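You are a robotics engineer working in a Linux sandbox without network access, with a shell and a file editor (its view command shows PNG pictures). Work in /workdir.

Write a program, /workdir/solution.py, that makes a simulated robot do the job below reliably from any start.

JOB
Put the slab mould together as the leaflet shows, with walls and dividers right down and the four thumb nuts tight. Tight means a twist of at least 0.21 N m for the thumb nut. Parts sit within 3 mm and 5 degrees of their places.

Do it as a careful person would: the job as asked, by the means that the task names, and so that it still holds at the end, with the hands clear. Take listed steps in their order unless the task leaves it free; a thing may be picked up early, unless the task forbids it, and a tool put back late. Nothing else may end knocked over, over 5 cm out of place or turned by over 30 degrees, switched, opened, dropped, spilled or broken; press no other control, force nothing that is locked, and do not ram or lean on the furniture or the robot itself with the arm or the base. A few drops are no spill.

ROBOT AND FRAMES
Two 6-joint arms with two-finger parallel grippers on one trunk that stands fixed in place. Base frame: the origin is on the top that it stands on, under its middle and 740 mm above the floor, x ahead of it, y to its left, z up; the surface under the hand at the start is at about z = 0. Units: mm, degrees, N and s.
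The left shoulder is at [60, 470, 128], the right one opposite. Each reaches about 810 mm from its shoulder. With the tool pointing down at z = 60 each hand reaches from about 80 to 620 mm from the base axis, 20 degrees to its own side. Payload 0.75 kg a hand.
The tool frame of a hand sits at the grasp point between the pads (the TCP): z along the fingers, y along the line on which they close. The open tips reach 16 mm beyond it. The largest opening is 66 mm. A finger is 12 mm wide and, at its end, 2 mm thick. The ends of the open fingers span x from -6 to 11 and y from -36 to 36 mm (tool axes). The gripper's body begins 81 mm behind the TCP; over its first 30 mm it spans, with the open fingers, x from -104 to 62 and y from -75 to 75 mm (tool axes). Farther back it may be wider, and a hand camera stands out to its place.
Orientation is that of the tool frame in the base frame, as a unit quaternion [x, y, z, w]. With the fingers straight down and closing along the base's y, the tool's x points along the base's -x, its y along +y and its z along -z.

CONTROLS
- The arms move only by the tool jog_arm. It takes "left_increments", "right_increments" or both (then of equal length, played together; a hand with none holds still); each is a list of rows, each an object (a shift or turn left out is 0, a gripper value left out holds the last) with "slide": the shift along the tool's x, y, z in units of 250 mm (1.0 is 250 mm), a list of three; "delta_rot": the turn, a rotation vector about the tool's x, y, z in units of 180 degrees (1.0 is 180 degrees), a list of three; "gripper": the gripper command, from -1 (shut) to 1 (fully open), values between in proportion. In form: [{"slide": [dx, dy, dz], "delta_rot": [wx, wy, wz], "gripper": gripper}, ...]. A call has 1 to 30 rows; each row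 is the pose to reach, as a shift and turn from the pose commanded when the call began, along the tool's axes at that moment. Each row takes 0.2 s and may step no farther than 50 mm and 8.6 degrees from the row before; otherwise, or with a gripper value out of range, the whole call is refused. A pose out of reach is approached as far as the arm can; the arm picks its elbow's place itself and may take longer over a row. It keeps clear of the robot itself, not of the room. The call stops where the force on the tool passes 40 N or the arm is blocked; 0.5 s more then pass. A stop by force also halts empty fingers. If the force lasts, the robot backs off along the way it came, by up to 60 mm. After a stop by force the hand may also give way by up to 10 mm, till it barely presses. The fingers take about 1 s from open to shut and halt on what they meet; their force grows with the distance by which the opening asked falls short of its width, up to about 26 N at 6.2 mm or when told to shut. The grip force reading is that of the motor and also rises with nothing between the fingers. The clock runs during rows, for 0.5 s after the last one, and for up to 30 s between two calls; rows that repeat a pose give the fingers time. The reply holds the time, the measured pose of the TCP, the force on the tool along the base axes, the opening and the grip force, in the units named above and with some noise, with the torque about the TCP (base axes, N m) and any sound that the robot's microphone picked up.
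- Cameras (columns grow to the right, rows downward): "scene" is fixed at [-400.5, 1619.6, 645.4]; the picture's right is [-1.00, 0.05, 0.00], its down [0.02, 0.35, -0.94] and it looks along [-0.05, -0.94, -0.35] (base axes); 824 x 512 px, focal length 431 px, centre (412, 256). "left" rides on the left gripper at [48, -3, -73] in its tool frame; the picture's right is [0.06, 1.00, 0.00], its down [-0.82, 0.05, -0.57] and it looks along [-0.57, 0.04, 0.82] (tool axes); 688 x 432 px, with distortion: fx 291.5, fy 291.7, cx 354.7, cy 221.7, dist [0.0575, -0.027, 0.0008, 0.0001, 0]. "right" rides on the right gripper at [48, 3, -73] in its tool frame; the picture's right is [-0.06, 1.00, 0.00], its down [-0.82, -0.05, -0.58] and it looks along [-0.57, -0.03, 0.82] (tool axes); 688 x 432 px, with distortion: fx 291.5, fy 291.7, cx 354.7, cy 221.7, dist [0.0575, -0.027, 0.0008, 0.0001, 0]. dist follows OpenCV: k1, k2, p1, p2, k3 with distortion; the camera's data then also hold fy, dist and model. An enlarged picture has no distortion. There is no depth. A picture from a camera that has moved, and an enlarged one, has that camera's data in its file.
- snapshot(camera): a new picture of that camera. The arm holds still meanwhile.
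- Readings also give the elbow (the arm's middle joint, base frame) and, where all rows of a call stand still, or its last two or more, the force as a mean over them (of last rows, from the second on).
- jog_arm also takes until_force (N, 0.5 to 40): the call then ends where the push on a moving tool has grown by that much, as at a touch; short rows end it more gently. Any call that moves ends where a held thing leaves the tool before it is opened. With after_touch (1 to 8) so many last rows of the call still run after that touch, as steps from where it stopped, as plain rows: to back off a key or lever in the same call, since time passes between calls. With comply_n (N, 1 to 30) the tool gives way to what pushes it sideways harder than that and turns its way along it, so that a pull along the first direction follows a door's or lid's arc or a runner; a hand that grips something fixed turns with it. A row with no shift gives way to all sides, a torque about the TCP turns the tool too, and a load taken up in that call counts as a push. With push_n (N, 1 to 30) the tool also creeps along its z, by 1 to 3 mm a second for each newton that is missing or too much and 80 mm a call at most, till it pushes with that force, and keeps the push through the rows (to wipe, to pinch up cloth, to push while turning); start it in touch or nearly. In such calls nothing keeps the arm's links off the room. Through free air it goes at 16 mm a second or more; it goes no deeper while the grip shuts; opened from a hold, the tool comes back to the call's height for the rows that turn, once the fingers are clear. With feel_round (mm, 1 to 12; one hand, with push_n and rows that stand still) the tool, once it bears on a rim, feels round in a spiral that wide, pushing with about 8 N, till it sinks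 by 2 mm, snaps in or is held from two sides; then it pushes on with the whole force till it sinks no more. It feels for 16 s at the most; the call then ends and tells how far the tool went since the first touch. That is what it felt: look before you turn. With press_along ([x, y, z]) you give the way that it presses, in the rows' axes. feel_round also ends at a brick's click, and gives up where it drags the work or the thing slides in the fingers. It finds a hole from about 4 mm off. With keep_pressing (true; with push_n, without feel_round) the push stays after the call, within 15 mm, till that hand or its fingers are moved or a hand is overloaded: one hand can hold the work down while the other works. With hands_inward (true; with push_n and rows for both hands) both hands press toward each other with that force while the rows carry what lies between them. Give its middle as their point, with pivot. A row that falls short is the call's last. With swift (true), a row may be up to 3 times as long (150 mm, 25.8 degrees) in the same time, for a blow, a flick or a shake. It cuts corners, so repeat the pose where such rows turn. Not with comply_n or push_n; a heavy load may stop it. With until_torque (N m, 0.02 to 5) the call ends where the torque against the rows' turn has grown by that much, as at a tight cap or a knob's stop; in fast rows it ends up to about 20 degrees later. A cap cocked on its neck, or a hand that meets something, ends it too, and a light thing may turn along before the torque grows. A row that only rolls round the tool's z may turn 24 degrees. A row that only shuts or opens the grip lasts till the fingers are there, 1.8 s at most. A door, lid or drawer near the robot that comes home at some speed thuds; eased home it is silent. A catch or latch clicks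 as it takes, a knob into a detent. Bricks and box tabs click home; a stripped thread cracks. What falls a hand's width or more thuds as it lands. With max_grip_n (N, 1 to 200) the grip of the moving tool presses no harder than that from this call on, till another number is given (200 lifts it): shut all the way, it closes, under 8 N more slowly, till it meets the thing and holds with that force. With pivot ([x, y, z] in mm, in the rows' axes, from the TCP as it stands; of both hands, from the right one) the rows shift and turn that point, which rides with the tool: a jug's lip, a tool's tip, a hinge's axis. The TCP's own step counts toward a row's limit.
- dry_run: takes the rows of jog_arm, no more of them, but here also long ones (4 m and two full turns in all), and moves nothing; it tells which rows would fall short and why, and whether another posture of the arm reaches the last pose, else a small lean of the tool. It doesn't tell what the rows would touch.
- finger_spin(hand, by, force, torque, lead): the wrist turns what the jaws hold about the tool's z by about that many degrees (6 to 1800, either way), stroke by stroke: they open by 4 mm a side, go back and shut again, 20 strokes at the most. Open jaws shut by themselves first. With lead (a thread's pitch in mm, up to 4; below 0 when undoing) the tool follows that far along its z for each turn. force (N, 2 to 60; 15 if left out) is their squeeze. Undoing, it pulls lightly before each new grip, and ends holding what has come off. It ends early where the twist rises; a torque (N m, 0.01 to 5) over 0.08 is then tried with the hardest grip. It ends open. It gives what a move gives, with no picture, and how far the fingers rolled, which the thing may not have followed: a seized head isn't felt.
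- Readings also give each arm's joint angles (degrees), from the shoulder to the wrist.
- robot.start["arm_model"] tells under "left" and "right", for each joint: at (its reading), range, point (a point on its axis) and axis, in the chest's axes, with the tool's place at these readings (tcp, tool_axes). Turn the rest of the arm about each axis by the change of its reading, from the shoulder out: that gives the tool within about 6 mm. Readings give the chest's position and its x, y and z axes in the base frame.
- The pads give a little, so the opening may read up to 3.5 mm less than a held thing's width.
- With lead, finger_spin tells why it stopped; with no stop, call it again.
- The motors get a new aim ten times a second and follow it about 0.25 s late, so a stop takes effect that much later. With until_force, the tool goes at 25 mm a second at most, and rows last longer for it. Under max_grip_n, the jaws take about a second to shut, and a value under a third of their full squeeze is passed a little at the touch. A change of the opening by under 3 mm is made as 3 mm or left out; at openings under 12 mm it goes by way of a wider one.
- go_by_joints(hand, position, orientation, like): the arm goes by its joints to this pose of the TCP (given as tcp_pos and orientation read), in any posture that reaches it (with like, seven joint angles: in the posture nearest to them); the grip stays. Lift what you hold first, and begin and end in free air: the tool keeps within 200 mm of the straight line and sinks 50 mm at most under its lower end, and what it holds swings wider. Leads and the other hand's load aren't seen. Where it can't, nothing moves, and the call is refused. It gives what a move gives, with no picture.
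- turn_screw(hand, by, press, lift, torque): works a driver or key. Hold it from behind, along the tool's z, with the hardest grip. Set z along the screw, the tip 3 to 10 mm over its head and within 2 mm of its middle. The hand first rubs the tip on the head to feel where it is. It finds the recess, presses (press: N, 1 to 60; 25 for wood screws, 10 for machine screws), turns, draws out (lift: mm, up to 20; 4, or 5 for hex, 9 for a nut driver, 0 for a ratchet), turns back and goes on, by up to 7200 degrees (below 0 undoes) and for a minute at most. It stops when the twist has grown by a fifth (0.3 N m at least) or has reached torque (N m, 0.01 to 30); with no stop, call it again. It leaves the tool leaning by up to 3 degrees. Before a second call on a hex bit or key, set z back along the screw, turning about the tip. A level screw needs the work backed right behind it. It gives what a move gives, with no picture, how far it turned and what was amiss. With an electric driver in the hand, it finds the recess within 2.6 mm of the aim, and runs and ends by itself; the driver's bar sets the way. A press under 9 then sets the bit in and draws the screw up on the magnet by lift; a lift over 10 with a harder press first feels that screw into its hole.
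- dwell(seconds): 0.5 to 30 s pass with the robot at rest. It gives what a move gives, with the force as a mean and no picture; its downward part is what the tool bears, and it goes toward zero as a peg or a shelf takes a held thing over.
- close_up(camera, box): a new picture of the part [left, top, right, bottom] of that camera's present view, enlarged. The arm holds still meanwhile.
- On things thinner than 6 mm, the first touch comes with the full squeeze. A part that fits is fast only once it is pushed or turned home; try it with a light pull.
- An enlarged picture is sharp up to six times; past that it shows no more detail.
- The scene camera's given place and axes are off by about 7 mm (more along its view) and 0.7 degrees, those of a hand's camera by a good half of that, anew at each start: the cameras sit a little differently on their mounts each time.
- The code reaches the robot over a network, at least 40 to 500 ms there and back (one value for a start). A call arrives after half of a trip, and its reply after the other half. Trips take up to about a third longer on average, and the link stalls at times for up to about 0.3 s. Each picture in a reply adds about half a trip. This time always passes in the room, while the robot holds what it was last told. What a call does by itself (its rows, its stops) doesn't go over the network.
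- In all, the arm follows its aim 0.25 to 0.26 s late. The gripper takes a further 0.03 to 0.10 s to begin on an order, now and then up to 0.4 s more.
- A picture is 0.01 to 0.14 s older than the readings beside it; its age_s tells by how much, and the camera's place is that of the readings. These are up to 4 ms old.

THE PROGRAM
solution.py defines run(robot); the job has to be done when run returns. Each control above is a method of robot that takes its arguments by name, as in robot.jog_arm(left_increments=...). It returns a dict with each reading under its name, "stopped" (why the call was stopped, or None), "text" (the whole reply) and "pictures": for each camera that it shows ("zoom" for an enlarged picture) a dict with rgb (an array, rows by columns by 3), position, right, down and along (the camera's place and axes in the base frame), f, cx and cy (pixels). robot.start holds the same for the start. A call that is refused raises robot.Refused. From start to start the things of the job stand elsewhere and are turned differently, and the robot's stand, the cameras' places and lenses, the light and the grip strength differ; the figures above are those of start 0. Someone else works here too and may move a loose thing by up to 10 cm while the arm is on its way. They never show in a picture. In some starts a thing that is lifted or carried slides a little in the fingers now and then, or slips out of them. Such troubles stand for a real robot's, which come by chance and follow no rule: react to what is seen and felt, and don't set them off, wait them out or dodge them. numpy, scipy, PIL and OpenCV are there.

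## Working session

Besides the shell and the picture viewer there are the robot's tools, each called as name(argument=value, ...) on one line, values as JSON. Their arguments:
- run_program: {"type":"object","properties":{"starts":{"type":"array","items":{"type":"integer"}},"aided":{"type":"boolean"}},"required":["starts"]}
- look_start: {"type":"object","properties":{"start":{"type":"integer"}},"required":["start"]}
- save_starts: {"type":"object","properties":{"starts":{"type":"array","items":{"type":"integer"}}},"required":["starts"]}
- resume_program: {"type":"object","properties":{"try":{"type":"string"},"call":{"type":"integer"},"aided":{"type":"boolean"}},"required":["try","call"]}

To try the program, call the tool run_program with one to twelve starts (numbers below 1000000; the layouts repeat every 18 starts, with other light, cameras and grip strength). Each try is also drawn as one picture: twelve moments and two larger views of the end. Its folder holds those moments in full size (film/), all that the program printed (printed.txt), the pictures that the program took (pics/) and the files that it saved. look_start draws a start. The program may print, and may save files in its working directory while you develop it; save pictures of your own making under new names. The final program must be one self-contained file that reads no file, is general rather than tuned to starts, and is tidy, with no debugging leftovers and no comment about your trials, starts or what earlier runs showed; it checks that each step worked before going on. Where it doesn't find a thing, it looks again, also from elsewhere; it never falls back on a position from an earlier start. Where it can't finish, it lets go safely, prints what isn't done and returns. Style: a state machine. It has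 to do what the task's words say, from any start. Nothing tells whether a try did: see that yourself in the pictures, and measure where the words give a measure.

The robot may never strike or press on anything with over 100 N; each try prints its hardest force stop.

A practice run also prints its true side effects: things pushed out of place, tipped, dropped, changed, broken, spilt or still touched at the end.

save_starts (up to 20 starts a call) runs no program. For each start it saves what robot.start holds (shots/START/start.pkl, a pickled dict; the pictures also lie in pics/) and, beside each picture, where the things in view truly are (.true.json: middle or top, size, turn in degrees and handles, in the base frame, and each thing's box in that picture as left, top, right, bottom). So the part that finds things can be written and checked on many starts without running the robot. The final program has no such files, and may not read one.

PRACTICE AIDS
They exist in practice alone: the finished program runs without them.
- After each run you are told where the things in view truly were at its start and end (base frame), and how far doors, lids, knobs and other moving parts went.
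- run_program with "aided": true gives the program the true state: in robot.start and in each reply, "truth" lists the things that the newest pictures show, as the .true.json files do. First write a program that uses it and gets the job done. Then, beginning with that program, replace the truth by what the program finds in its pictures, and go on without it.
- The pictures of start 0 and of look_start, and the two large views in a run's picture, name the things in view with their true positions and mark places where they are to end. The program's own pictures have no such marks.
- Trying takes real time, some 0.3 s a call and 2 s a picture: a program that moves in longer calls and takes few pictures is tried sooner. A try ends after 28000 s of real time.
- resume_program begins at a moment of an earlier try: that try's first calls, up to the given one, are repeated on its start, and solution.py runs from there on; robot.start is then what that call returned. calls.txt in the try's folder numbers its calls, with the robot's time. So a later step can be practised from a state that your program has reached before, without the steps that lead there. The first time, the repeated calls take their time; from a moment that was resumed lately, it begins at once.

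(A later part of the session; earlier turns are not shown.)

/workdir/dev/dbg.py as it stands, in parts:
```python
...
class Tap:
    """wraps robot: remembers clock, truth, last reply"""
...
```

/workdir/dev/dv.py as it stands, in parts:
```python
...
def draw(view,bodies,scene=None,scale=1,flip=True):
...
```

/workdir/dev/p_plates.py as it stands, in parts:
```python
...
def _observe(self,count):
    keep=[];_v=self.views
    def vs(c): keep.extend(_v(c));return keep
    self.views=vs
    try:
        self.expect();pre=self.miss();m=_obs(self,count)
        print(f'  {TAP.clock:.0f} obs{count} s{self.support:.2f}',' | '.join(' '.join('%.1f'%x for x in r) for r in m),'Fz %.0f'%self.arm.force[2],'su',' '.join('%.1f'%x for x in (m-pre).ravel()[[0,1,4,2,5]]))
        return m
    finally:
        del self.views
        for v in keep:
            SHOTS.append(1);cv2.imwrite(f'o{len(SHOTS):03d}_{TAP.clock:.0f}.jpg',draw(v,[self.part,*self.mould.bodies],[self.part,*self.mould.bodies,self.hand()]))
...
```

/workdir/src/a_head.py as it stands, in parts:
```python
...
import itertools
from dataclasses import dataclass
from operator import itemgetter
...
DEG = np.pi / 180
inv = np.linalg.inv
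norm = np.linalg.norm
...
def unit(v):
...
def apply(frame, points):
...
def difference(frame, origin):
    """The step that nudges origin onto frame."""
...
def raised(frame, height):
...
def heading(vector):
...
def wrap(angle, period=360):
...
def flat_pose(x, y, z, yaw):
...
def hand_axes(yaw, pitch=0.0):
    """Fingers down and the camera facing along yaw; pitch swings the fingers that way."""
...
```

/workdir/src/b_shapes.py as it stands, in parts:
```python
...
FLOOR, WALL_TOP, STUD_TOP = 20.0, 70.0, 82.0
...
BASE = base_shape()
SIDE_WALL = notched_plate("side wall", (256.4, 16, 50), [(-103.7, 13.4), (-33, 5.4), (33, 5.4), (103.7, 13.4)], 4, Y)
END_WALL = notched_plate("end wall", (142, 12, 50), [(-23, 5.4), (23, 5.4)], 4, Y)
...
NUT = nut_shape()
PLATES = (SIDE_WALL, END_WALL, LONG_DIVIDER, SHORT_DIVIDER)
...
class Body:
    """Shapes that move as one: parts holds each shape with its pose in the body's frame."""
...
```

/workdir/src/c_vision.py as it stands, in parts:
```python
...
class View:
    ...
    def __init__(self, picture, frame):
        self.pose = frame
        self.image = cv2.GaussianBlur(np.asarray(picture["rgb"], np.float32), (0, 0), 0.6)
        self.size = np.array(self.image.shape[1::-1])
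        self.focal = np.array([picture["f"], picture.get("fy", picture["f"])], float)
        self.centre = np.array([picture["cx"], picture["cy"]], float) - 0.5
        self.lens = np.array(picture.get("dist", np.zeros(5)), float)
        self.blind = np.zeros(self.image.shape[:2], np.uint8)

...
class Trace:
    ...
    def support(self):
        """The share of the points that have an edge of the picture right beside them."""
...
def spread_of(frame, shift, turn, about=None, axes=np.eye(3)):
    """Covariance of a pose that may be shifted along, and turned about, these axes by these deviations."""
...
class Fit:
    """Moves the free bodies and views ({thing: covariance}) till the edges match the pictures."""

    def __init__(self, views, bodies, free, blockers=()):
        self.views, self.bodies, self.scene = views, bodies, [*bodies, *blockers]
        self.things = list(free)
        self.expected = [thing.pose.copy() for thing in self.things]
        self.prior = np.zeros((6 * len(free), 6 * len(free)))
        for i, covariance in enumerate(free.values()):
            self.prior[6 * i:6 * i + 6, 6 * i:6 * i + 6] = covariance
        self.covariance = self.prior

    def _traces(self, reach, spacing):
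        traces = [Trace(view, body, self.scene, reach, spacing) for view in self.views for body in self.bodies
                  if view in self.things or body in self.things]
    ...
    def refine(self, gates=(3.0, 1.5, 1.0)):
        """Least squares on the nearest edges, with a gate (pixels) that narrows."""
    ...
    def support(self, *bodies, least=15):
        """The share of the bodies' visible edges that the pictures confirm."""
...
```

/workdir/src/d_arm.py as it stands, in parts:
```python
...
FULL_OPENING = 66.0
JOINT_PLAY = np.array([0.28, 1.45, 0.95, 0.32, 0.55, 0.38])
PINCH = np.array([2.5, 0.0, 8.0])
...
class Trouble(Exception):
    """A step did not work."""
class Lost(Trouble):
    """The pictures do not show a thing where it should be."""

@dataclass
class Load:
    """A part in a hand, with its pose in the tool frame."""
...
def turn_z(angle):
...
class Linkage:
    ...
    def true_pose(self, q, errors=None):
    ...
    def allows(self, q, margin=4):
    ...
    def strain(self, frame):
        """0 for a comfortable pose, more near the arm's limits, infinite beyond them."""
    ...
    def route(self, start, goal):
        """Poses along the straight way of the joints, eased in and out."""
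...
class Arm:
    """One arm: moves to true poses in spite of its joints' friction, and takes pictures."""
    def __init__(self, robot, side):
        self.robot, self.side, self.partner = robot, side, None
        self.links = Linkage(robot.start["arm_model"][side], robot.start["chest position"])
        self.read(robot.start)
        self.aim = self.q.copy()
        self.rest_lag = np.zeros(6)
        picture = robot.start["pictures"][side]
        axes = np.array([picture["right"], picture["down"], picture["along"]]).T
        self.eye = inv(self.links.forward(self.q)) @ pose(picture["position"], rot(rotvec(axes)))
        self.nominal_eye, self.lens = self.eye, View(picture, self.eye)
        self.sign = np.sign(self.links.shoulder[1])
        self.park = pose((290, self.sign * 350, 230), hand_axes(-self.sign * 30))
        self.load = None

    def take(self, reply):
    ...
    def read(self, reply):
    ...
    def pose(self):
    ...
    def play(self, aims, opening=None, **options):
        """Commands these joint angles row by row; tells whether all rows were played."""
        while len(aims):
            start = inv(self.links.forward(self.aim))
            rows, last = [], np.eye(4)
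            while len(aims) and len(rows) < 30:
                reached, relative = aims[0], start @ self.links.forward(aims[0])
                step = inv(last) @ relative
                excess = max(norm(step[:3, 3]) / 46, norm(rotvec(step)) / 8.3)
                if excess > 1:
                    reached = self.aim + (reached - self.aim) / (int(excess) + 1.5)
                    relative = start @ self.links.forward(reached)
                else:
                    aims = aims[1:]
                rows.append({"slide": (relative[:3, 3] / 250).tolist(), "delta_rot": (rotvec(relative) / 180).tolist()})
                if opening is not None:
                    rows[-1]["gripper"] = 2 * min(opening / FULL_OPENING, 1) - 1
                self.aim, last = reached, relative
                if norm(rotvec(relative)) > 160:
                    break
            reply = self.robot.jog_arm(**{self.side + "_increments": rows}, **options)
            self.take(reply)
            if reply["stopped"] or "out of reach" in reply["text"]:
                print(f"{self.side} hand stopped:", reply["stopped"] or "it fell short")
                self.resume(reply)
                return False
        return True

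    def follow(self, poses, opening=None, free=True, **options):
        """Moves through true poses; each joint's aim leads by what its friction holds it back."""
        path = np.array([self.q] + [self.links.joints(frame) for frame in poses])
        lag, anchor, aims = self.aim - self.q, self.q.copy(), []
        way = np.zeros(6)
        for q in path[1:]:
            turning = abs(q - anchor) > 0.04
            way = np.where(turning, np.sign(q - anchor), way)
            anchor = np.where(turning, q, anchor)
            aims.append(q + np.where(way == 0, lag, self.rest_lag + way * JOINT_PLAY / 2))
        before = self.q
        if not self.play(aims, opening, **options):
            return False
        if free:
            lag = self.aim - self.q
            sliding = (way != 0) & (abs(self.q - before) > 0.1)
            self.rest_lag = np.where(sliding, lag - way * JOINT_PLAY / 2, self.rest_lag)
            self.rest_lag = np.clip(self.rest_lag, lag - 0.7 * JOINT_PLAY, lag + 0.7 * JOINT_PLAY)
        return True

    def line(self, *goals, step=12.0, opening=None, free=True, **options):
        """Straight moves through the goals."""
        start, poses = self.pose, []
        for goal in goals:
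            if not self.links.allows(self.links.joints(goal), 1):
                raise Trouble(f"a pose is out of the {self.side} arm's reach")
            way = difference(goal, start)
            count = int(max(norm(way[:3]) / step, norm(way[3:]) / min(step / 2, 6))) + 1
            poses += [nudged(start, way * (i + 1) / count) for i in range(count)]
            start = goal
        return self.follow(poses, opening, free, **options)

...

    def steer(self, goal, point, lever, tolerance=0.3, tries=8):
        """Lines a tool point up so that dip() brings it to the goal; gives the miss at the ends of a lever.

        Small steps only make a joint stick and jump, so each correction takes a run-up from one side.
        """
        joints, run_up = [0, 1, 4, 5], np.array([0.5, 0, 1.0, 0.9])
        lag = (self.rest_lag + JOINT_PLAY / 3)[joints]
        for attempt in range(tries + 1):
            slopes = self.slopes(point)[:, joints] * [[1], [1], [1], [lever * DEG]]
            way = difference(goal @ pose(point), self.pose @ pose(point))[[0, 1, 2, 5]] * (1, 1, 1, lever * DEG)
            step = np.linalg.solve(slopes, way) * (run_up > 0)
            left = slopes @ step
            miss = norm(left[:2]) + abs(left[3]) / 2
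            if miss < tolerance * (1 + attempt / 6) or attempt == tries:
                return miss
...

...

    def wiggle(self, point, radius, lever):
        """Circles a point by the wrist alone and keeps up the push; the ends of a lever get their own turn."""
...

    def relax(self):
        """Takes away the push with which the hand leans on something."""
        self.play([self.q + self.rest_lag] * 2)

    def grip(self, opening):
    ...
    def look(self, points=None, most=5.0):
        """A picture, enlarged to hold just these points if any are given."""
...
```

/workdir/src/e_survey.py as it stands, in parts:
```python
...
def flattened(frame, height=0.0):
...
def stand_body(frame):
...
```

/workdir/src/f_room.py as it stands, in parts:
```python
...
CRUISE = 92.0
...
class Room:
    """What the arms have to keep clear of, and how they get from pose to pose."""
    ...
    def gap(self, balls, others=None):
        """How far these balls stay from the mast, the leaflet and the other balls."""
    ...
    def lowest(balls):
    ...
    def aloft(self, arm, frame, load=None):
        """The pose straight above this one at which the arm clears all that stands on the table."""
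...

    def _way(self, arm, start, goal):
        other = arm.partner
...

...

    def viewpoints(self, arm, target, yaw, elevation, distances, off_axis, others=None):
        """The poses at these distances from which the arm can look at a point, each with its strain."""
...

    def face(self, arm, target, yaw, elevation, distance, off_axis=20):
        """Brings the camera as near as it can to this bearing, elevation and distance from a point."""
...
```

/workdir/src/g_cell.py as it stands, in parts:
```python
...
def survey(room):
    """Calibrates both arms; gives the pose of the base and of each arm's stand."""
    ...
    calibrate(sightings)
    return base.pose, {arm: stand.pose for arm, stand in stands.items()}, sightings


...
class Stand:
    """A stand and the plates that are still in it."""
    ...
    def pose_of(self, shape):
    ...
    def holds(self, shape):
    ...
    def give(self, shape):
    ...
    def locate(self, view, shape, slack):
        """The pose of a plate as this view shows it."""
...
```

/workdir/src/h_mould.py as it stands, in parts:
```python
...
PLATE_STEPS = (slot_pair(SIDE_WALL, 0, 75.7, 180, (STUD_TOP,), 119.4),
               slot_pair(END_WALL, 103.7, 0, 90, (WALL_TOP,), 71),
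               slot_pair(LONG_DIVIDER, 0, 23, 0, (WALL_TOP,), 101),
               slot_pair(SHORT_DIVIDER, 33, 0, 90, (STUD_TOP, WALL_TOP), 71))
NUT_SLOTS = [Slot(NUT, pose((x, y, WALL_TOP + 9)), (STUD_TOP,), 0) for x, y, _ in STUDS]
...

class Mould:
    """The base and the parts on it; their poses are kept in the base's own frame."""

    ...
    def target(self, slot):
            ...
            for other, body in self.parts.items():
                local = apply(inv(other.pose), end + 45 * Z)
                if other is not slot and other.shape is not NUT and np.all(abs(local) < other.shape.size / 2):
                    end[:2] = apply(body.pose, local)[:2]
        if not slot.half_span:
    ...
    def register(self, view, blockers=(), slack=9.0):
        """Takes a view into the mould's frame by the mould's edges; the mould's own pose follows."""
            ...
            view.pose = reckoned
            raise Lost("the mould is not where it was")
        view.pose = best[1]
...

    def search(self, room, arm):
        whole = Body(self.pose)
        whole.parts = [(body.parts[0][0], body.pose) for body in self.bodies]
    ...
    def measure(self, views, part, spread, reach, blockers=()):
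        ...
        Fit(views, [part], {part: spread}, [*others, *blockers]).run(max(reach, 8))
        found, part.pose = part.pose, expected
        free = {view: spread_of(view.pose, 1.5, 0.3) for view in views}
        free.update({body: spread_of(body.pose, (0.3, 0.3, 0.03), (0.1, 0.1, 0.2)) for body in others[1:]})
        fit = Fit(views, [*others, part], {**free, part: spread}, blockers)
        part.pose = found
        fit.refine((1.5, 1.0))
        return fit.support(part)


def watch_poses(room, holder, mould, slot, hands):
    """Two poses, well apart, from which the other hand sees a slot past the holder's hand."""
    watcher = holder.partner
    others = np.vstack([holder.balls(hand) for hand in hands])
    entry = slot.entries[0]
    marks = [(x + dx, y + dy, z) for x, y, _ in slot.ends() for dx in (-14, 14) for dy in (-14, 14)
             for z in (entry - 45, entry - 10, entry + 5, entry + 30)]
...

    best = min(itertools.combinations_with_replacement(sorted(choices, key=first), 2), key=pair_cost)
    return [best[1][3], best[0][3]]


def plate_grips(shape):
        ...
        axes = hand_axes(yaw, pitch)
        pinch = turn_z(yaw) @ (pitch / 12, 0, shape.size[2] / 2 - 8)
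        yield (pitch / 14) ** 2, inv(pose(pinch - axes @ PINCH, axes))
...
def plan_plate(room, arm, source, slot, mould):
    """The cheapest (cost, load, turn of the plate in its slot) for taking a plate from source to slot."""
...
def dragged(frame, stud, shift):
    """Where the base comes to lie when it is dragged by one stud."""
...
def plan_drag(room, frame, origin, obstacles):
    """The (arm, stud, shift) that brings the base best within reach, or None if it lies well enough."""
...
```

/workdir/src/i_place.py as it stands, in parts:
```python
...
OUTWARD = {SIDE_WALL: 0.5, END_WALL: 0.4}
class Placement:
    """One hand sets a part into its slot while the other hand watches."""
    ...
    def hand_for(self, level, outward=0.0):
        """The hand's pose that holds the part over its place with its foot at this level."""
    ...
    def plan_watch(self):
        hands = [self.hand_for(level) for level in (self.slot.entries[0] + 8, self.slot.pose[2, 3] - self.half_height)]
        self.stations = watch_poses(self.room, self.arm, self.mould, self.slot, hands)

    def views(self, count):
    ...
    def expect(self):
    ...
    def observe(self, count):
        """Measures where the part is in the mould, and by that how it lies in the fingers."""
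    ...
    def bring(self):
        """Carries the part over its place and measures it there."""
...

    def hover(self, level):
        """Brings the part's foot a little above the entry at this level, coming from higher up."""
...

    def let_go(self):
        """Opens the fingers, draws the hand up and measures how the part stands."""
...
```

View /workdir/v/a.png

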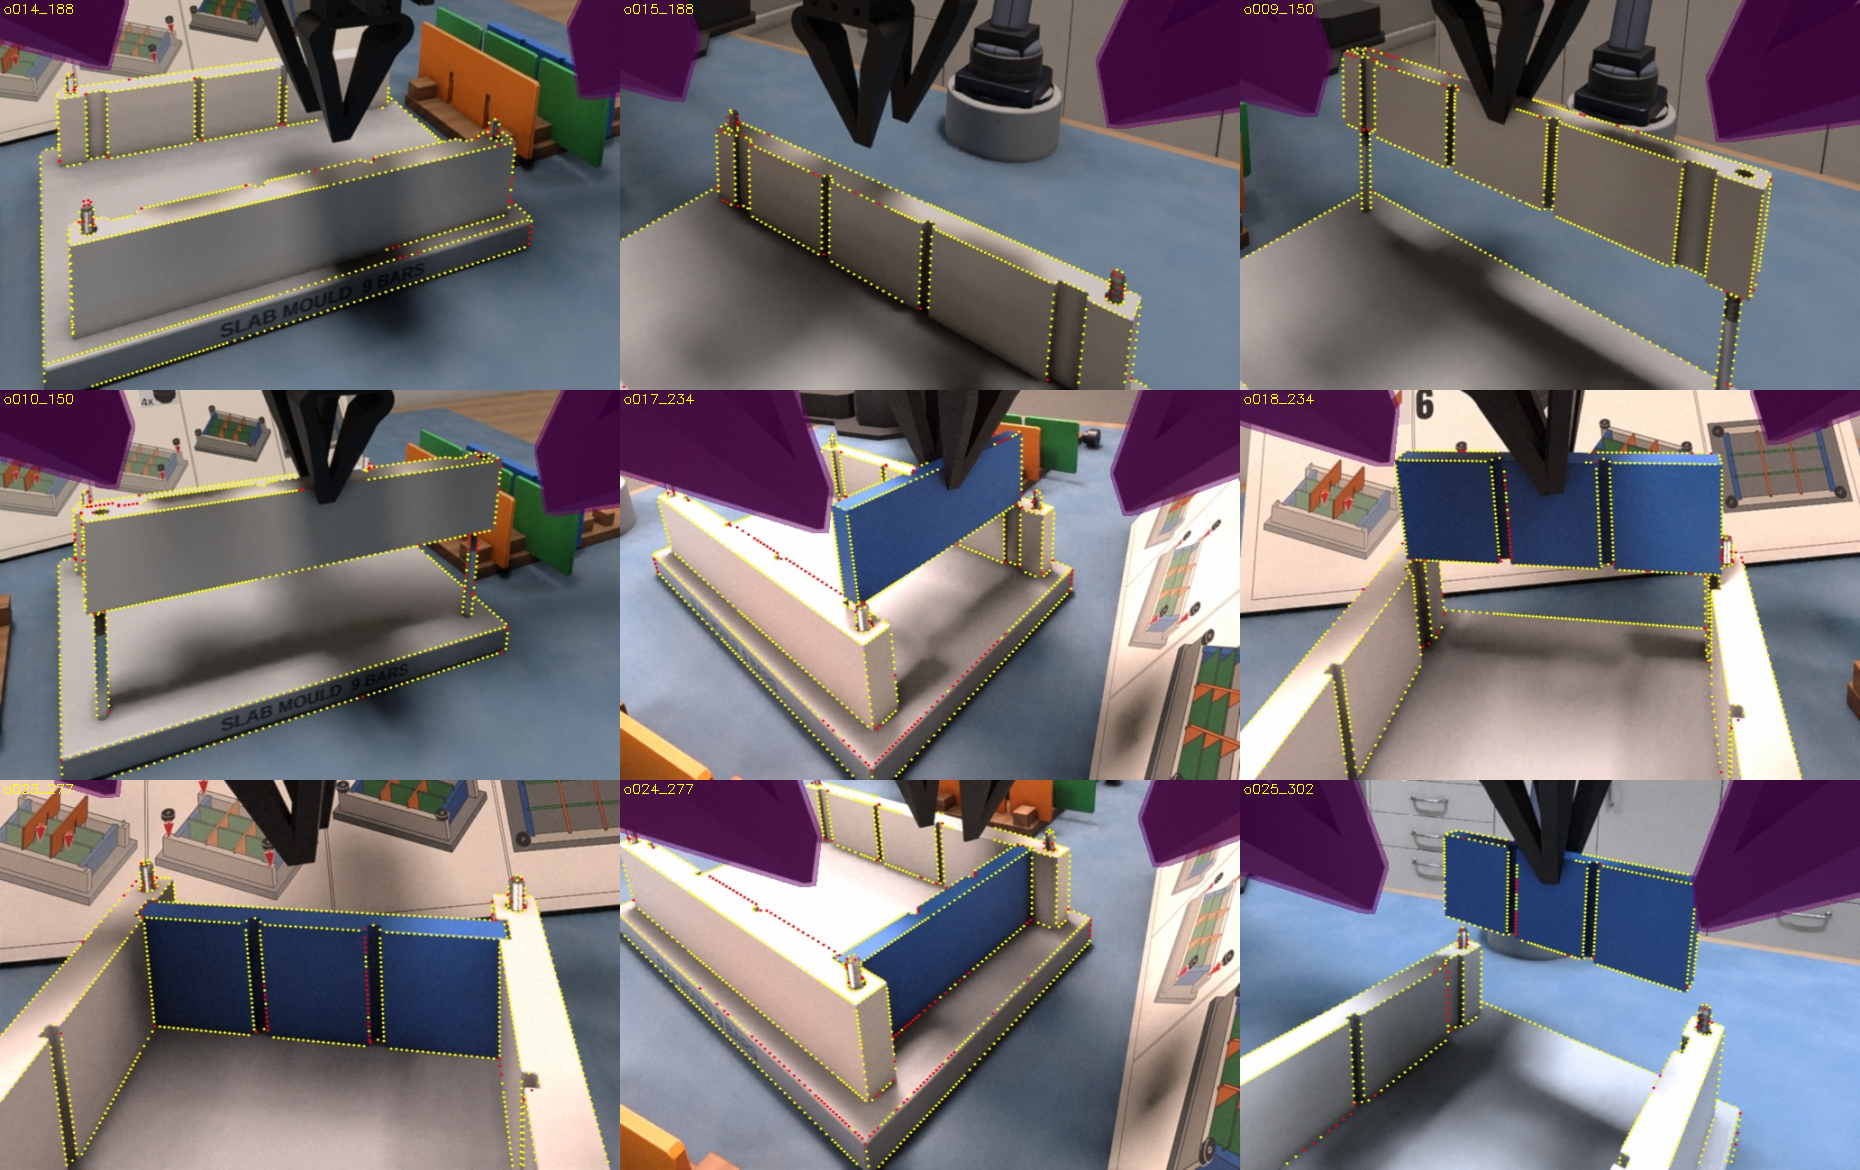

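```bash
cd /workdir
python3 - <<'E'
p='/workdir/src/d_arm.py';s=open(p).read()
s=s.replace('''@dataclass
class Load:''','''class Slipped(Trouble):
    """A part has left the fingers."""


@dataclass
class Load:''')
s=s.replace('''                print(f"{self.side} hand stopped:", reply["stopped"] or "it fell short")
                self.resume(reply)
                return False
''','''                self.resume(reply)
                if "left the tool" in reply["text"]:
                    raise Slipped("a part slipped out of the fingers")
                return False
''')
a=s.index('        before = self.q\n');b=s.index('    def line(self')
s=s[:a]+'''        before = self.q
        arrived = self.play(aims, opening, **options)
        if free:
            if not arrived:
                raise Trouble(f"the {self.side} arm was stopped on its way")
            lag = self.aim - self.q
            sliding = (way != 0) & (abs(self.q - before) > 0.5)
            self.rest_lag += sliding * (lag - way * JOINT_PLAY / 2 - self.rest_lag) / 2
        return arrived

'''+s[b:]
a=s.index('    def steer(self');b=s.index('    def wiggle(')
s=s[:a]+'''    def steer(self, goal, point, lever, tries=10):
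        """Lines a tool point up so that dip() brings it to the goal, and with it the ends of a lever.

        Small steps only make a joint stick and jump, so each correction takes a run-up from one side.
        """
        joints, run_up = [0, 1, 4, 5], np.array([0.4, 0, 0.9, 0.8])
        lag, landings = (self.rest_lag + JOINT_PLAY / 3)[joints], np.ones(4)
        scale = np.array([1, 1, 1, lever * DEG])
        for attempt in range(tries):
            slopes = self.slopes(point)[:, joints] * scale[:, None]
            way = difference(goal @ pose(point), self.pose @ pose(point))[[0, 1, 2, 5]] * scale
            step = np.linalg.solve(slopes, way) * (run_up > 0)
            moving = norm(slopes, axis=0) * abs(step) > 0.3 + 0.04 * attempt
            if not moving.any():
                break
            aims = np.tile(self.aim, (4, 1))
            aims[:, joints] = np.where(moving, self.q[joints] + step + lag, self.aim[joints])
            aims[:, joints] -= np.outer((1, 1, 0.4, 0), run_up * moving)
            self.play(list(aims))
            landings += moving
            lag += moving * ((self.aim - self.q)[joints] - lag) / (landings - 0.5)

    def before_dip(self, goal, point, height):
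        """The pose from which the shoulder alone lowers a tool point by this height onto the goal."""
        q = self.links.joints(goal)
        radius = norm(apply(goal, point)[:2] - self.links.shoulder[:2])
        return self.links.true_pose(q - np.eye(6)[1] * height / radius / DEG)

    def dip(self, goal, point):
        """Lowers a tool point to the goal's level by the shoulder, which moves smoothly while the rest stays put."""
        depth = apply(self.pose, point)[2] - apply(goal, point)[2]
        end = self.aim.copy()
        end[1] = self.q[1] - depth / self.slopes(point)[2, 1] + self.rest_lag[1] + JOINT_PLAY[1] / 2
        self.play(list(np.linspace(self.aim, end, 4 + int(abs(depth) / 2))[1:]))

'''+s[b:]
s=s.replace('''        """Takes away the push with which the hand leans on something."""
        self.play([self.q + self.rest_lag] * 2)''','''        """Takes the strain off the joints, so that the hand neither creeps on nor leans on anything."""
        self.play([self.q + self.rest_lag])''')
open(p,'w').write(s)

p='/workdir/src/f_room.py';s=open(p).read()
a=s.index('    def _way(');b=s.index('    def viewpoints(')
s=s[:a]+'''    def way(self, arm, start, goal, others):
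        """Poses that lead from start to goal clear of everything, or None."""
        margin = min(15, self.gap(arm.balls(start), others) - 3, self.gap(arm.balls(goal)) - 3)
        hump = arm.links.route(start, goal)
        hump = raised(hump[len(hump) // 2], 50)
        for stops in ([], [hump], [raised(start, 60), raised(goal, 60)], [arm.park]):
            if all(np.isfinite(arm.links.strain(stop)) for stop in stops):
                stops = [start, *stops, goal]
                way = [frame for a, b in zip(stops, stops[1:]) for frame in arm.links.route(a, b)]
                if all(self.gap(balls, others) > margin and self.lowest(balls) > CRUISE - 4
                       for balls in map(arm.balls, way)):
                    return way
        return None

    def rise(self, arm):
        high = self.aloft(arm, arm.pose)
        if high[2, 3] > arm.pose[2, 3] + 1:
            arm.line(high)

    def travel(self, arm, goal, opening=None):
        """Up, across and down to the goal; the other arm makes room if it has to and is free."""
        end, other = self.aloft(arm, goal), arm.partner
        if not arm.links.allows(arm.links.joints(end), 1):
            raise Trouble(f"a pose is out of the {arm.side} arm's reach")
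        self.rise(arm)
        start = self.aloft(arm, arm.pose)
        way = self.way(arm, start, end, other.balls(other.pose))
        if way is None and not other.load and norm(difference(other.pose, other.park)) > 30:
            self.travel(other, other.park)
            way = self.way(arm, start, end, other.balls(other.pose))
        if way is None:
            raise Trouble(f"the {arm.side} arm's way is blocked")
        arm.follow(way, opening)
        if end[2, 3] > goal[2, 3] + 1:
            arm.line(goal)

'''+s[b:]
open(p,'w').write(s)

p='/workdir/src/h_mould.py';s=open(p).read()
s=s.replace('''    best = min(itertools.combinations_with_replacement(sorted(choices, key=first), 2), key=pair_cost)
    return [best[1][3], best[0][3]]
''','''    pairs = sorted(itertools.combinations_with_replacement(sorted(choices, key=first), 2), key=pair_cost)
    for (*_, near), (*_, far) in pairs[:40]:
        way = room.way(watcher, near, far, others)
        if way and len(way) < 30 and room.way(watcher, far, near, others):
            return [near, far]
    return [min(choices, key=first)[3]] * 2
''')
s=s.replace("pinch = turn_z(yaw) @ (pitch / 12, 0, shape.size[2] / 2 - 8)","pinch = turn_z(yaw) @ (pitch / 10, 0, shape.size[2] / 2 - (13 if pitch < 25 else 9))")
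s=s.replace('''        found, part.pose = part.pose, expected
        free = {view: spread_of(view.pose, 1.5, 0.3) for view in views}
        free.update({body: spread_of(body.pose, (0.3, 0.3, 0.03), (0.1, 0.1, 0.2)) for body in others[1:]})
        fit = Fit(views, [*others, part], {**free, part: spread}, blockers)
        part.pose = found
        fit.refine((1.5, 1.0))
        return fit.support(part)''','''        free = {view: spread_of(view.pose, 1.5, 0.3) for view in views}
        free.update({body: spread_of(body.pose, (0.3, 0.3, 0.03), (0.1, 0.1, 0.15)) for body in others[1:]})
        seats = {body: body.seat for body in others[1:]}
        fit = Fit(views, [*others, part], {**free, part: spread}, blockers, {**seats, part: expected})
        return fit.refine((2.0, 1.5, 1.0)).support(part)

    def add(self, slot, part):
        """Takes a part as seated, as near to its measured pose as the play of its fit allows."""
        yaw = heading(part.pose[:3, 0])
        if slot.half_span:
            yaw += 0.7 * wrap(heading(slot.pose[:3, 0]) - yaw, 180)
        shift = np.clip(part.pose[:2, 3] - slot.pose[:2, 3], -1, 1) / 2
        part.pose = part.seat = flat_pose(*slot.pose[:2, 3] + shift, slot.pose[2, 3], yaw)
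        self.parts[slot] = part''')
s=s.replace('''                local = apply(inv(other.pose), end + 45 * Z)
                if other is not slot and other.shape is not NUT and np.all(abs(local) < other.shape.size / 2):
''','''                local = apply(inv(other.pose), end + 45 * Z)
                if other.shape in (SIDE_WALL, END_WALL) and other is not slot and all(abs(local) < other.shape.size / 2):
''')
s=s.replace('raise Lost("the mould is not where it was")','raise MouldMoved("the mould is not where it was")').replace('''class Mould:
''','''class MouldMoved(Lost):
    """The mould is not where it was."""


class Mould:
''')
open(p,'w').write(s)

p='/workdir/src/c_vision.py';s=open(p).read()
s=s.replace('''    """Moves the free bodies and views ({thing: covariance}) till the edges match the pictures."""

    def __init__(self, views, bodies, free, blockers=()):''','''    """Moves the free bodies and views ({thing: covariance}) till the edges match the pictures.

    A thing is expected where it is, unless `expected` names another pose for it.
    """

    def __init__(self, views, bodies, free, blockers=(), expected=None):''').replace("self.expected = [thing.pose.copy() for thing in self.things]","self.expected = [(expected or {}).get(thing, thing.pose) for thing in self.things]")
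open(p,'w').write(s)
p='/workdir/src/b_shapes.py';s=open(p).read()
s=s.replace('''        self.pose = frame
        self.parts = [(shape''','''        self.pose = self.seat = frame
        self.parts = [(shape''')
open(p,'w').write(s)

p='/workdir/src/i_place.py';s=open(p).read()
a=s.index('    def hover(self');b=s.index('    def let_go(self')
s=s[:a]+'''    def aim(self):
        """Holds the part a little above its entry, measures it from two sides and lines it up."""
        arm, level = self.arm, self.slot.entries[0]
        for _ in range(3):
            hover = arm.before_dip(self.hand_for(level), self.foot, 9)
            way = difference(hover @ pose(self.foot), arm.pose @ pose(self.foot))
            if norm(way[:2]) < 3 and -5 < way[2] < 3.5 and norm(way[3:5]) < 1.2:
                break
            arm.line(*([raised(arm.pose, way[2])] if way[2] > 4 else []), hover, step=5)
            arm.relax()
            self.observe(2)
        arm.steer(self.hand_for(level), self.foot, self.slot.half_span)

    def sink(self, level):
        """Presses the part lightly past this level, wiggling it if it catches; tells whether both ends went in."""
        arm = self.arm
        for depth, radius in ((6, 0), (7, 1.5), (8, 2.5)):
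            arm.line(self.hand_for(level - depth), step=2.5, free=False)
            if radius:
                arm.wiggle(apply(arm.pose, self.foot), radius, self.slot.half_span)
            if self.observe(1)[:, 2].max() < level - 3:
                return True
        return False

    def enter(self):
        """Lowers the part into its grooves or onto its studs; tells whether it went in."""
        self.arm.dip(self.hand_for(self.slot.entries[0] - 2), self.foot)
        return all(self.sink(level) for level in self.slot.entries)

    def lower(self):
        """Lowers the part to the floor; tells whether it is right down."""
        outward = OUTWARD.get(self.slot.shape, 0)
        for push in (1.5, 5, 9):
            self.arm.line(self.hand_for(FLOOR - push, outward), step=5, free=False)
            if push > 6:
                self.arm.wiggle(apply(self.arm.pose, self.foot), 1.0, self.slot.half_span)
            if self.observe(1)[:, 2].max() < FLOOR + 1.2:
                return True
        return False

'''+s[b:]
s=s.replace("for level in (self.slot.entries[0] + 8, self.slot.pose[2, 3] - self.half_height)]\n        self.stations = watch_poses(self.room, self.arm, self.mould, self.slot, hands)","for level in (self.slot.entries[0] + 8, self.slot.pose[2, 3] - self.half_height)]\n        hands.append(self.room.aloft(self.arm, hands[0]))\n        self.stations = watch_poses(self.room, self.arm, self.mould, self.slot, hands)")
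open(p,'w').write(s)
p='/workdir/src/g_cell.py';s=open(p).read()
s=s.replace('''    def search(self, room, arm):
        probes''','''    def take_back(self, shape):
        self.body.parts = [part for part in stand_body(None).parts if part[0] is shape or self.holds(part[0])]

    def search(self, room, arm):
        probes''')
s=s.replace("return base.pose, {arm: stand.pose for arm, stand in stands.items()}, sightings","return base.pose, {arm: stand.pose for arm, stand in stands.items()}")
open(p,'w').write(s)
E
cat > src/k_job.py <<'E'


# ---------------------------------------------------------------------------- the job

class Job:
    """The state machine: each state is a method that does one step and returns the next state."""

    def __init__(self, robot):
        self.room = Room(robot)
        self.mould = self.origin = self.stands = None
        self.arm = self.slot = self.placement = None
        self.setbacks = Counter()

    def run(self):
        state = self.look_round
        while state:
            try:
                state = state()
            except Trouble as trouble:
                state = self.recover(state, trouble)

    def recover(self, state, trouble):
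        """The state with which to go on after a setback."""
        print(f"Setback in {state.__name__}: {trouble}.")
        self.setbacks[self.slot] += 1
        if state == self.stop:
            return None
        if self.setbacks[self.slot] > 6:
            return self.stop
        if isinstance(trouble, Slipped):
            self.arm.load = None
            self.stands[self.arm].take_back(self.slot.shape)
            return self.pick_plate
        if isinstance(trouble, MouldMoved):
            return self.find_mould
        if state == self.pick_plate and isinstance(trouble, Lost):
            return self.find_stand
        if self.arm and self.arm.load:
            return self.carry
        return state

    def look_round(self):
        self.origin, stands = survey(self.room)
        self.mould = Mould(self.origin)
        self.stands = {arm: Stand(frame) for arm, frame in stands.items()}
        return self.position_base

    def find_mould(self):
        free = [arm for arm in self.room.arms if not arm.load]
        for arm in self.room.arms:
            self.room.travel(arm, arm.park)
        self.mould.search(self.room, free[0])
        return self.carry if len(free) == 1 else self.position_base

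    def find_stand(self):
        self.stands[self.arm].search(self.room, self.arm)
        return self.pick_plate

    def sight_mould(self, arm, point):
        """Looks at the mould near one of its points; gives the mould's pose as this arm sees it."""
        target = apply(self.mould.pose, point * (0.7, 0.7, 0) + 40 * Z)
        self.room.face(arm, target, heading(target - arm.links.shoulder), 62, 270, off_axis=17)
        view = arm.look()
        reckoned = view.pose
        self.mould.register(view)
        self.mould.pose = flattened(reckoned @ inv(view.pose))

    def position_base(self):
        """Draws the base a little by one of its studs if it lies too far off or too near the mast."""
        room, mould = self.room, self.mould
        obstacles = [(stand.body.pose, (62, 116)) for stand in self.stands.values()]
        obstacles.append((room.leaflet @ pose(100 * X), (100, 215)))
        plan = None if mould.parts else plan_drag(room, mould.pose, self.origin, obstacles)
        if plan is None or self.setbacks[BASE] >= 2:
            return self.choose
        arm, stud, shift = plan
        self.sight_mould(arm, stud)
        pinch = apply(mould.pose, stud - 40 * Z)
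        hands = [pose(pinch - axes @ PINCH, axes) for axes in (hand_axes(heading(shift) + s) for s in (90, -90))]
        hand = min(hands, key=lambda frame: arm.links.strain(frame) + max(20 - room.gap(arm.links.balls(frame)), 0))
        room.travel(arm, hand, 40)
        arm.grip(0)
        if not 2 < arm.opening < 9:
            arm.grip(40)
            raise MouldMoved("the stud is not between the fingers")
        arm.line(pose(shift + 4 * unit(shift)) @ hand, step=5, free=False)
        arm.relax()
        arm.grip(40)
        self.setbacks[BASE] += 1
        mould.pose = dragged(mould.pose, stud, (arm.pose - hand)[:3, 3] * (1, 1, 0))
        self.sight_mould(arm, stud)
        return self.position_base

    def choose(self):
        """Takes the next part in the leaflet's order, and the arm that will set it in."""
        for pair in PLATE_STEPS:
            slots = [slot for slot in pair if slot not in self.mould.parts]
            if slots:
                shape = slots[0].shape
                arms = [arm for arm in self.room.arms if self.stands[arm].holds(shape)]
                order = min((slots, slots[::-1]), key=lambda order: sum(
                    plan_plate(self.room, arm, self.stands[arm].pose_of(shape), slot, self.mould)[0]
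                    for arm, slot in zip(arms, order)))
                self.arm, self.slot = arms[0], order[0]
                return self.pick_plate
        return self.stop

    def pick_plate(self):
        room, arm, shape, stand = self.room, self.arm, self.slot.shape, self.stands[self.arm]
        plate = stand.pose_of(shape)
        cost, load, turn = plan_plate(room, arm, plate, self.slot, self.mould)
        if not np.isfinite(cost):
            raise Trouble(f"the {shape.name} or its place is out of reach")
        room.face(arm, plate[:3, 3] + 25 * Z, heading(-(plate @ inv(load.grip))[:3, 0]), 66, 220, off_axis=16)
        plate = stand.locate(arm.look(), shape, 14)
        room.travel(arm, raised(plate @ inv(load.grip), 50), FULL_OPENING)
        plate = stand.locate(arm.look(), shape, 5)
        hand = plate @ inv(load.grip)
        arm.line(raised(hand, 28), step=5, opening=shape.size[1] + 20)
        arm.line(hand, step=7)
        arm.grip(0)
        if abs(arm.opening - shape.size[1] + 0.8) > 2:
            arm.grip(shape.size[1] + 20)
            raise Lost(f"the {shape.name} is not between the fingers")
        arm.load = Load(shape, inv(arm.pose) @ plate)
        stand.give(shape)
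        self.placement = Placement(room, self.mould, arm, self.slot, turn)
        room.rise(arm)
        return self.carry

    def carry(self):
        self.placement.bring()
        return self.insert_plate

    def insert_plate(self):
        placement = self.placement
        for _ in range(4):
            placement.aim()
            if placement.enter() and placement.lower():
                return self.release_plate
        raise Trouble(f"the {self.slot.shape.name} does not go in")

    def release_plate(self):
        miss = self.placement.let_go()
        if abs(miss[:, :2]).max() > 3 or abs(miss[:, 2] - FLOOR).max() > 2:
            raise Trouble(f"the {self.slot.shape.name} does not sit in its place")
        self.mould.add(self.slot, self.placement.part)
        print(f"A {self.slot.shape.name} is in.")
        return self.choose

    def stop(self):
        for arm in self.room.arms:
            self.room.travel(arm, arm.park)


def run(robot):
    Job(robot).run()
E
sed -i 's/^from dataclasses import dataclass/from collections import Counter\nfrom dataclasses import dataclass/' src/a_head.py
cat > dev/d_log.py <<'E'
LOG=open('log.txt','w');SHOTS=[]
def log(*a): print('%4.0f'%TAP.clock,*a,file=LOG,flush=True)
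fm=lambda v,p=1:' '.join('%.*f'%(p,x) for x in np.ravel(v))
def jpg(name,im): SHOTS.append(1);cv2.imwrite(f'{len(SHOTS):03d}_{TAP.clock:.0f}_{name}.jpg',im,[1,80])
_obs=Placement.observe
def _observe(self,count):
    keep=[];_v=self.views
    def vs(c): keep.extend(_v(c));return keep
    self.views=vs
    try:
        self.expect();pre=self.miss();m=_obs(self,count)
        log(f' obs{count} s{self.support:.2f}',fm(m[0]),'|',fm(m[1]),'Fz %.0f'%self.arm.force[2],'su',fm((m-pre).ravel()[[0,1,4,2,5]]))
        return m
    finally:
        del self.views
        for v in keep: jpg('o',draw(v,[self.part,*self.mould.bodies],[self.part,*self.mould.bodies,self.hand()]))
Placement.observe=_observe
_reg=Mould.register
def _register(self,view,blockers=(),*a,**k):
    try: return _reg(self,view,blockers,*a,**k)
    except Trouble:
        w=view.pose;view.pose=inv(self.pose)@w;jpg('regfail',draw(view,self.bodies,[*self.bodies,*blockers]));view.pose=w;raise
Mould.register=_register
_loc=Stand.locate
def _locate(self,view,shape,slack):
    try:
        p=_loc(self,view,shape,slack);jpg('stand',draw(view,[Body(p,shape)]));return p
    except Trouble: jpg('standfail',draw(view,[self.body]));raise
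Stand.locate=_locate
_steer=Arm.steer
def steer(self,goal,point,lever,**k):
    n=TAP.n;_steer(self,goal,point,lever,**k)
    S=self.slopes(point)[:,[0,1,4,5]];w=difference(goal@pose(point),self.pose@pose(point))[[0,1,2,5]];st=np.linalg.solve(S,w);st[1]=0
    log(' steer',fm(S@st*(1,1,0,lever*DEG),2),'h %.1f'%-w[2],'in',TAP.n-n)
Arm.steer=steer
_wig=Arm.wiggle
def wiggle(self,p,r,l): log(' wiggle',r);STAT['wiggle']+=1;_wig(self,p,r,l)
Arm.wiggle=wiggle
STAT=Counter();CUR=['']
_res=Arm.resume
def resume(self,r):
    if r.get('stopped') or 'reach' in r['text']: log(' STOP',self.side,r.get('stopped'),fm(self.pose[:3,3],0),[l for l in r['text'].split('\n') if 'reach' in l])
    _res(self,r)
Arm.resume=resume
def _run(self,state=None):
    state=state or self.look_round
    while state:
        log('==',state.__name__,self.arm.side if self.arm else '',self.slot.shape.name if self.slot else '','call',TAP.n)
        try: state=state()
        except Trouble as t:
            log('TROUBLE',repr(t),[f'{f.name}:{f.lineno}' for f in traceback.extract_tb(t.__traceback__)][1:]);state=self.recover(state,t)
        if state and not any(a.load for a in self.room.arms) and state.__name__=='choose': save(self)
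Job.run=_run
def save(job):
    M=job.mould;slots=[s for p in PLATE_STEPS for s in p]+NUT_SLOTS
    pickle.dump(dict(start={k:v for k,v in START.items()},arms=[{k:getattr(a,k) for k in('aim','rest_lag','eye')}|{'errors':a.links.errors} for a in job.room.arms],leaflet=job.room.leaflet,origin=job.origin,mould=M.pose,
      parts={slots.index(s):b.pose for s,b in M.parts.items()},stands=[(job.stands[a].body.pose,[PLATES.index(p[0]) for p in job.stands[a].body.parts]) for a in job.room.arms]),open(f'state_{TAP.n}.pkl','wb'))
def restore(robot,path):
    global TAP,START
    d=pickle.load(open(path,'rb'));now=robot.start;START=d['start'];TAP=Tap(robot);TAP.start=START;job=Job(TAP);TAP.clock=now.get('clock',0)
    slots=[s for p in PLATE_STEPS for s in p]+NUT_SLOTS;job.stands={}
    for a,e,(T,left) in zip(job.room.arms,d['arms'],d['stands']):
        a.aim,a.rest_lag,a.eye,a.links.errors=e['aim'],e['rest_lag'],e['eye'],e['errors'];a.take(TAP.dwell(seconds=.5));job.stands[a]=Stand(T)
        for i,s in enumerate(PLATES):
            if i not in left: job.stands[a].give(s)
    job.room.leaflet,job.origin,job.mould=d['leaflet'],d['origin'],Mould(d['mould'])
    for i,T in d['parts'].items(): job.mould.parts[slots[i]]=Body(T,slots[i].shape)
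    return job
def run(robot):
    global TAP,START
    START=robot.start;TAP=Tap(robot);Job(TAP).run();print(dict(STAT),'cpu %.0f'%time.process_time())
E
./build.sh dev/dbg.py dev/d_log.py
```

```text
1787 solution.py
```

run_program(starts=[0,5,13], aided=true)

```text
start 0: the program ran to its end; ended at 665 s after 339 calls; force stops 0; side effects: none; picture: runs/012_start0/film.png
truly, at the start (base frame, mm): mould base middle [304.0, 51.0, 41.0], turned 166.0 degrees; side wall middle [331.0, 419.0, 37.0], turned 174.0 degrees; end wall middle [326.0, 368.0, 37.0], turned 174.0 degrees; long divider middle [321.0, 324.0, 43.0], turned 174.0 degrees; short divider middle [317.0, 285.0, 43.0], turned 174.0 degrees; side wall middle [330.0, -262.0, 37.0], turned 0.0 degrees; end wall middle [330.0, -211.0, 37.0], turned 0.0 degrees; long divider middle [330.0, -167.0, 43.0], turned 0.0 degrees; short divider middle [330.0, -127.0, 43.0], turned 0.0 degrees; thumb nut middle [226.0, 464.0, 9.0], turned 49.0 degrees; thumb nut middle [296.0, -316.0, 21.0], turned 90.0 degrees; thumb nut middle [413.0, 456.0, 14.0], turned 82.0 degrees; thumb nut middle [360.0, -330.0, 21.0], turned -160.0 degrees; plate stand middle [330.0, -218.0, 13.0], turned -90.0 degrees; plate stand middle [326.0, 375.0, 13.0], turned -96.0 degrees; slab mould leaflet middle [594.0, 16.0, 133.0], turned -88.0 degrees
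truly, at the end (base frame, mm): mould base middle [304.0, 51.0, 41.0], turned 166.0 degrees; side wall middle [322.0, 125.0, 45.0], turned 166.0 degrees; end wall middle [405.0, 26.0, 45.0], turned 76.0 degrees; long divider middle [309.0, 74.0, 51.0], turned -14.0 degrees; short divider middle [337.0, 43.0, 51.0], turned 77.0 degrees; side wall middle [286.0, -23.0, 45.0], turned -14.0 degrees; end wall middle [203.0, 76.0, 45.0], turned -104.0 degrees; long divider middle [299.0, 29.0, 51.0], turned 166.0 degrees; short divider middle [272.0, 59.0, 51.0], turned 77.0 degrees; thumb nut middle [226.0, 464.0, 9.0], turned 49.0 degrees; thumb nut middle [296.0, -316.0, 21.0], turned 90.0 degrees; thumb nut middle [413.0, 456.0, 14.0], turned 82.0 degrees; thumb nut middle [360.0, -330.0, 21.0], turned -160.0 degrees; plate stand middle [326.0, 375.0, 13.0], turned -96.0 degrees; face cloth middle [311.0, -507.0, 20.0], its own corners [[331.0, -434.0, 5.0], [255.0, -496.0, 3.0], [289.0, -651.0, 3.0], [408.0, -446.0, 5.0]], 35% lying open; plate stand middle [330.0, -218.0, 13.0], turned -90.0 degrees
A side wall is in.
A side wall is in.
A end wall is in.
A end wall is in.
A long divider is in.
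A long divider is in.
A short divider is in.
A short divider is in.
{'wiggle': 2} cpu 20

start 5: the program ran to its end; ended at 501 s after 346 calls; force stops 0; side effects: none; picture: runs/012_start5/film.png
truly, at the start (base frame, mm): mould base middle [295.0, 24.0, 41.0], turned 149.0 degrees; side wall middle [348.0, 358.0, 37.0], turned 177.0 degrees; end wall middle [345.0, 307.0, 37.0], turned 177.0 degrees; long divider middle [343.0, 263.0, 43.0], turned 177.0 degrees; short divider middle [341.0, 223.0, 43.0], turned 177.0 degrees; side wall middle [330.0, -309.0, 37.0], turned -3.0 degrees; end wall middle [332.0, -258.0, 37.0], turned -3.0 degrees; long divider middle [334.0, -214.0, 43.0], turned -3.0 degrees; short divider middle [336.0, -174.0, 43.0], turned -3.0 degrees; thumb nut middle [332.0, 445.0, 14.0], turned -4.0 degrees; thumb nut middle [316.0, -363.0, 21.0], turned 158.0 degrees; thumb nut middle [385.0, 410.0, 21.0], turned 87.0 degrees; plate stand middle [346.0, 314.0, 13.0], turned -93.0 degrees; plate stand middle [332.0, -265.0, 13.0], turned -93.0 degrees; slab mould leaflet middle [578.0, 102.0, 133.0], turned -90.0 degrees
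truly, at the end (base frame, mm): mould base middle [275.0, 51.0, 41.0], turned 152.0 degrees; side wall middle [310.0, 118.0, 45.0], turned 152.0 degrees; end wall middle [184.0, 99.0, 45.0], turned -117.0 degrees; long divider middle [286.0, 71.0, 51.0], turned -28.0 degrees; short divider middle [246.0, 66.0, 51.0], turned -118.0 degrees; side wall middle [240.0, -16.0, 45.0], turned -28.0 degrees; end wall middle [367.0, 3.0, 45.0], turned 63.0 degrees; long divider middle [265.0, 30.0, 51.0], turned 152.0 degrees; short divider middle [305.0, 36.0, 51.0], turned 63.0 degrees; thumb nut middle [332.0, 445.0, 14.0], turned -4.0 degrees; thumb nut middle [316.0, -364.0, 21.0], turned 158.0 degrees; thumb nut middle [385.0, 410.0, 21.0], turned 87.0 degrees; thumb nut middle [425.0, -372.0, 9.0], turned 87.0 degrees; plate stand middle [346.0, 314.0, 13.0], turned -93.0 degrees; plate stand middle [332.0, -266.0, 13.0], turned -93.0 degrees; face cloth middle [311.0, -557.0, 20.0], its own corners [[330.0, -484.0, 5.0], [255.0, -546.0, 3.0], [289.0, -701.0, 3.0], [407.0, -496.0, 5.0]], 35% lying open
A side wall is in.
A side wall is in.
A end wall is in.
A end wall is in.
A long divider is in.
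A long divider is in.
A short divider is in.
A short divider is in.
{} cpu 19

start 13: the program ran to its end; ended at 566 s after 342 calls; force stops 0; side effects: none; picture: runs/012_start13/film.png
truly, at the start (base frame, mm): mould base middle [308.0, 13.0, 41.0], turned -94.0 degrees; side wall middle [327.0, 342.0, 37.0], turned 176.0 degrees; end wall middle [323.0, 291.0, 37.0], turned 176.0 degrees; long divider middle [320.0, 247.0, 43.0], turned 176.0 degrees; short divider middle [317.0, 208.0, 43.0], turned 176.0 degrees; side wall middle [334.0, -317.0, 37.0], turned -1.0 degrees; end wall middle [335.0, -266.0, 37.0], turned -1.0 degrees; long divider middle [336.0, -222.0, 43.0], turned -1.0 degrees; short divider middle [336.0, -182.0, 43.0], turned -1.0 degrees; thumb nut middle [300.0, 442.0, 14.0], turned -179.0 degrees; thumb nut middle [223.0, -368.0, 9.0], turned 164.0 degrees; thumb nut middle [365.0, 394.0, 21.0], turned 86.0 degrees; thumb nut middle [368.0, -371.0, 21.0], turned 89.0 degrees; plate stand middle [335.0, -273.0, 13.0], turned -91.0 degrees; plate stand middle [324.0, 298.0, 13.0], turned -94.0 degrees; slab mould leaflet middle [575.0, 21.0, 133.0], turned -83.0 degrees
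truly, at the end (base frame, mm): mould base middle [308.0, 13.0, 41.0], turned -94.0 degrees; side wall middle [384.0, 9.0, 45.0], turned 86.0 degrees; end wall middle [317.0, 117.0, 45.0], turned 176.0 degrees; long divider middle [332.0, 12.0, 51.0], turned 86.0 degrees; short divider middle [311.0, 47.0, 51.0], turned 176.0 degrees; side wall middle [232.0, 20.0, 45.0], turned -94.0 degrees; end wall middle [302.0, -90.0, 45.0], turned -4.0 degrees; long divider middle [286.0, 16.0, 51.0], turned 86.0 degrees; short divider middle [307.0, -19.0, 51.0], turned -4.0 degrees; thumb nut middle [223.0, -368.0, 9.0], turned 164.0 degrees; thumb nut middle [367.0, -372.0, 21.0], turned 89.0 degrees; plate stand middle [324.0, 298.0, 13.0], turned -94.0 degrees; plate stand middle [335.0, -274.0, 13.0], turned -91.0 degrees; face cloth middle [311.0, -557.0, 20.0], its own corners [[330.0, -484.0, 5.0], [255.0, -546.0, 3.0], [289.0, -701.0, 3.0], [407.0, -496.0, 5.0]], 35% lying open
A side wall is in.
A side wall is in.
A end wall is in.
A end wall is in.
A long divider is in.
A long divider is in.
A short divider is in.
A short divider is in.
{'wiggle': 2} cpu 19
```

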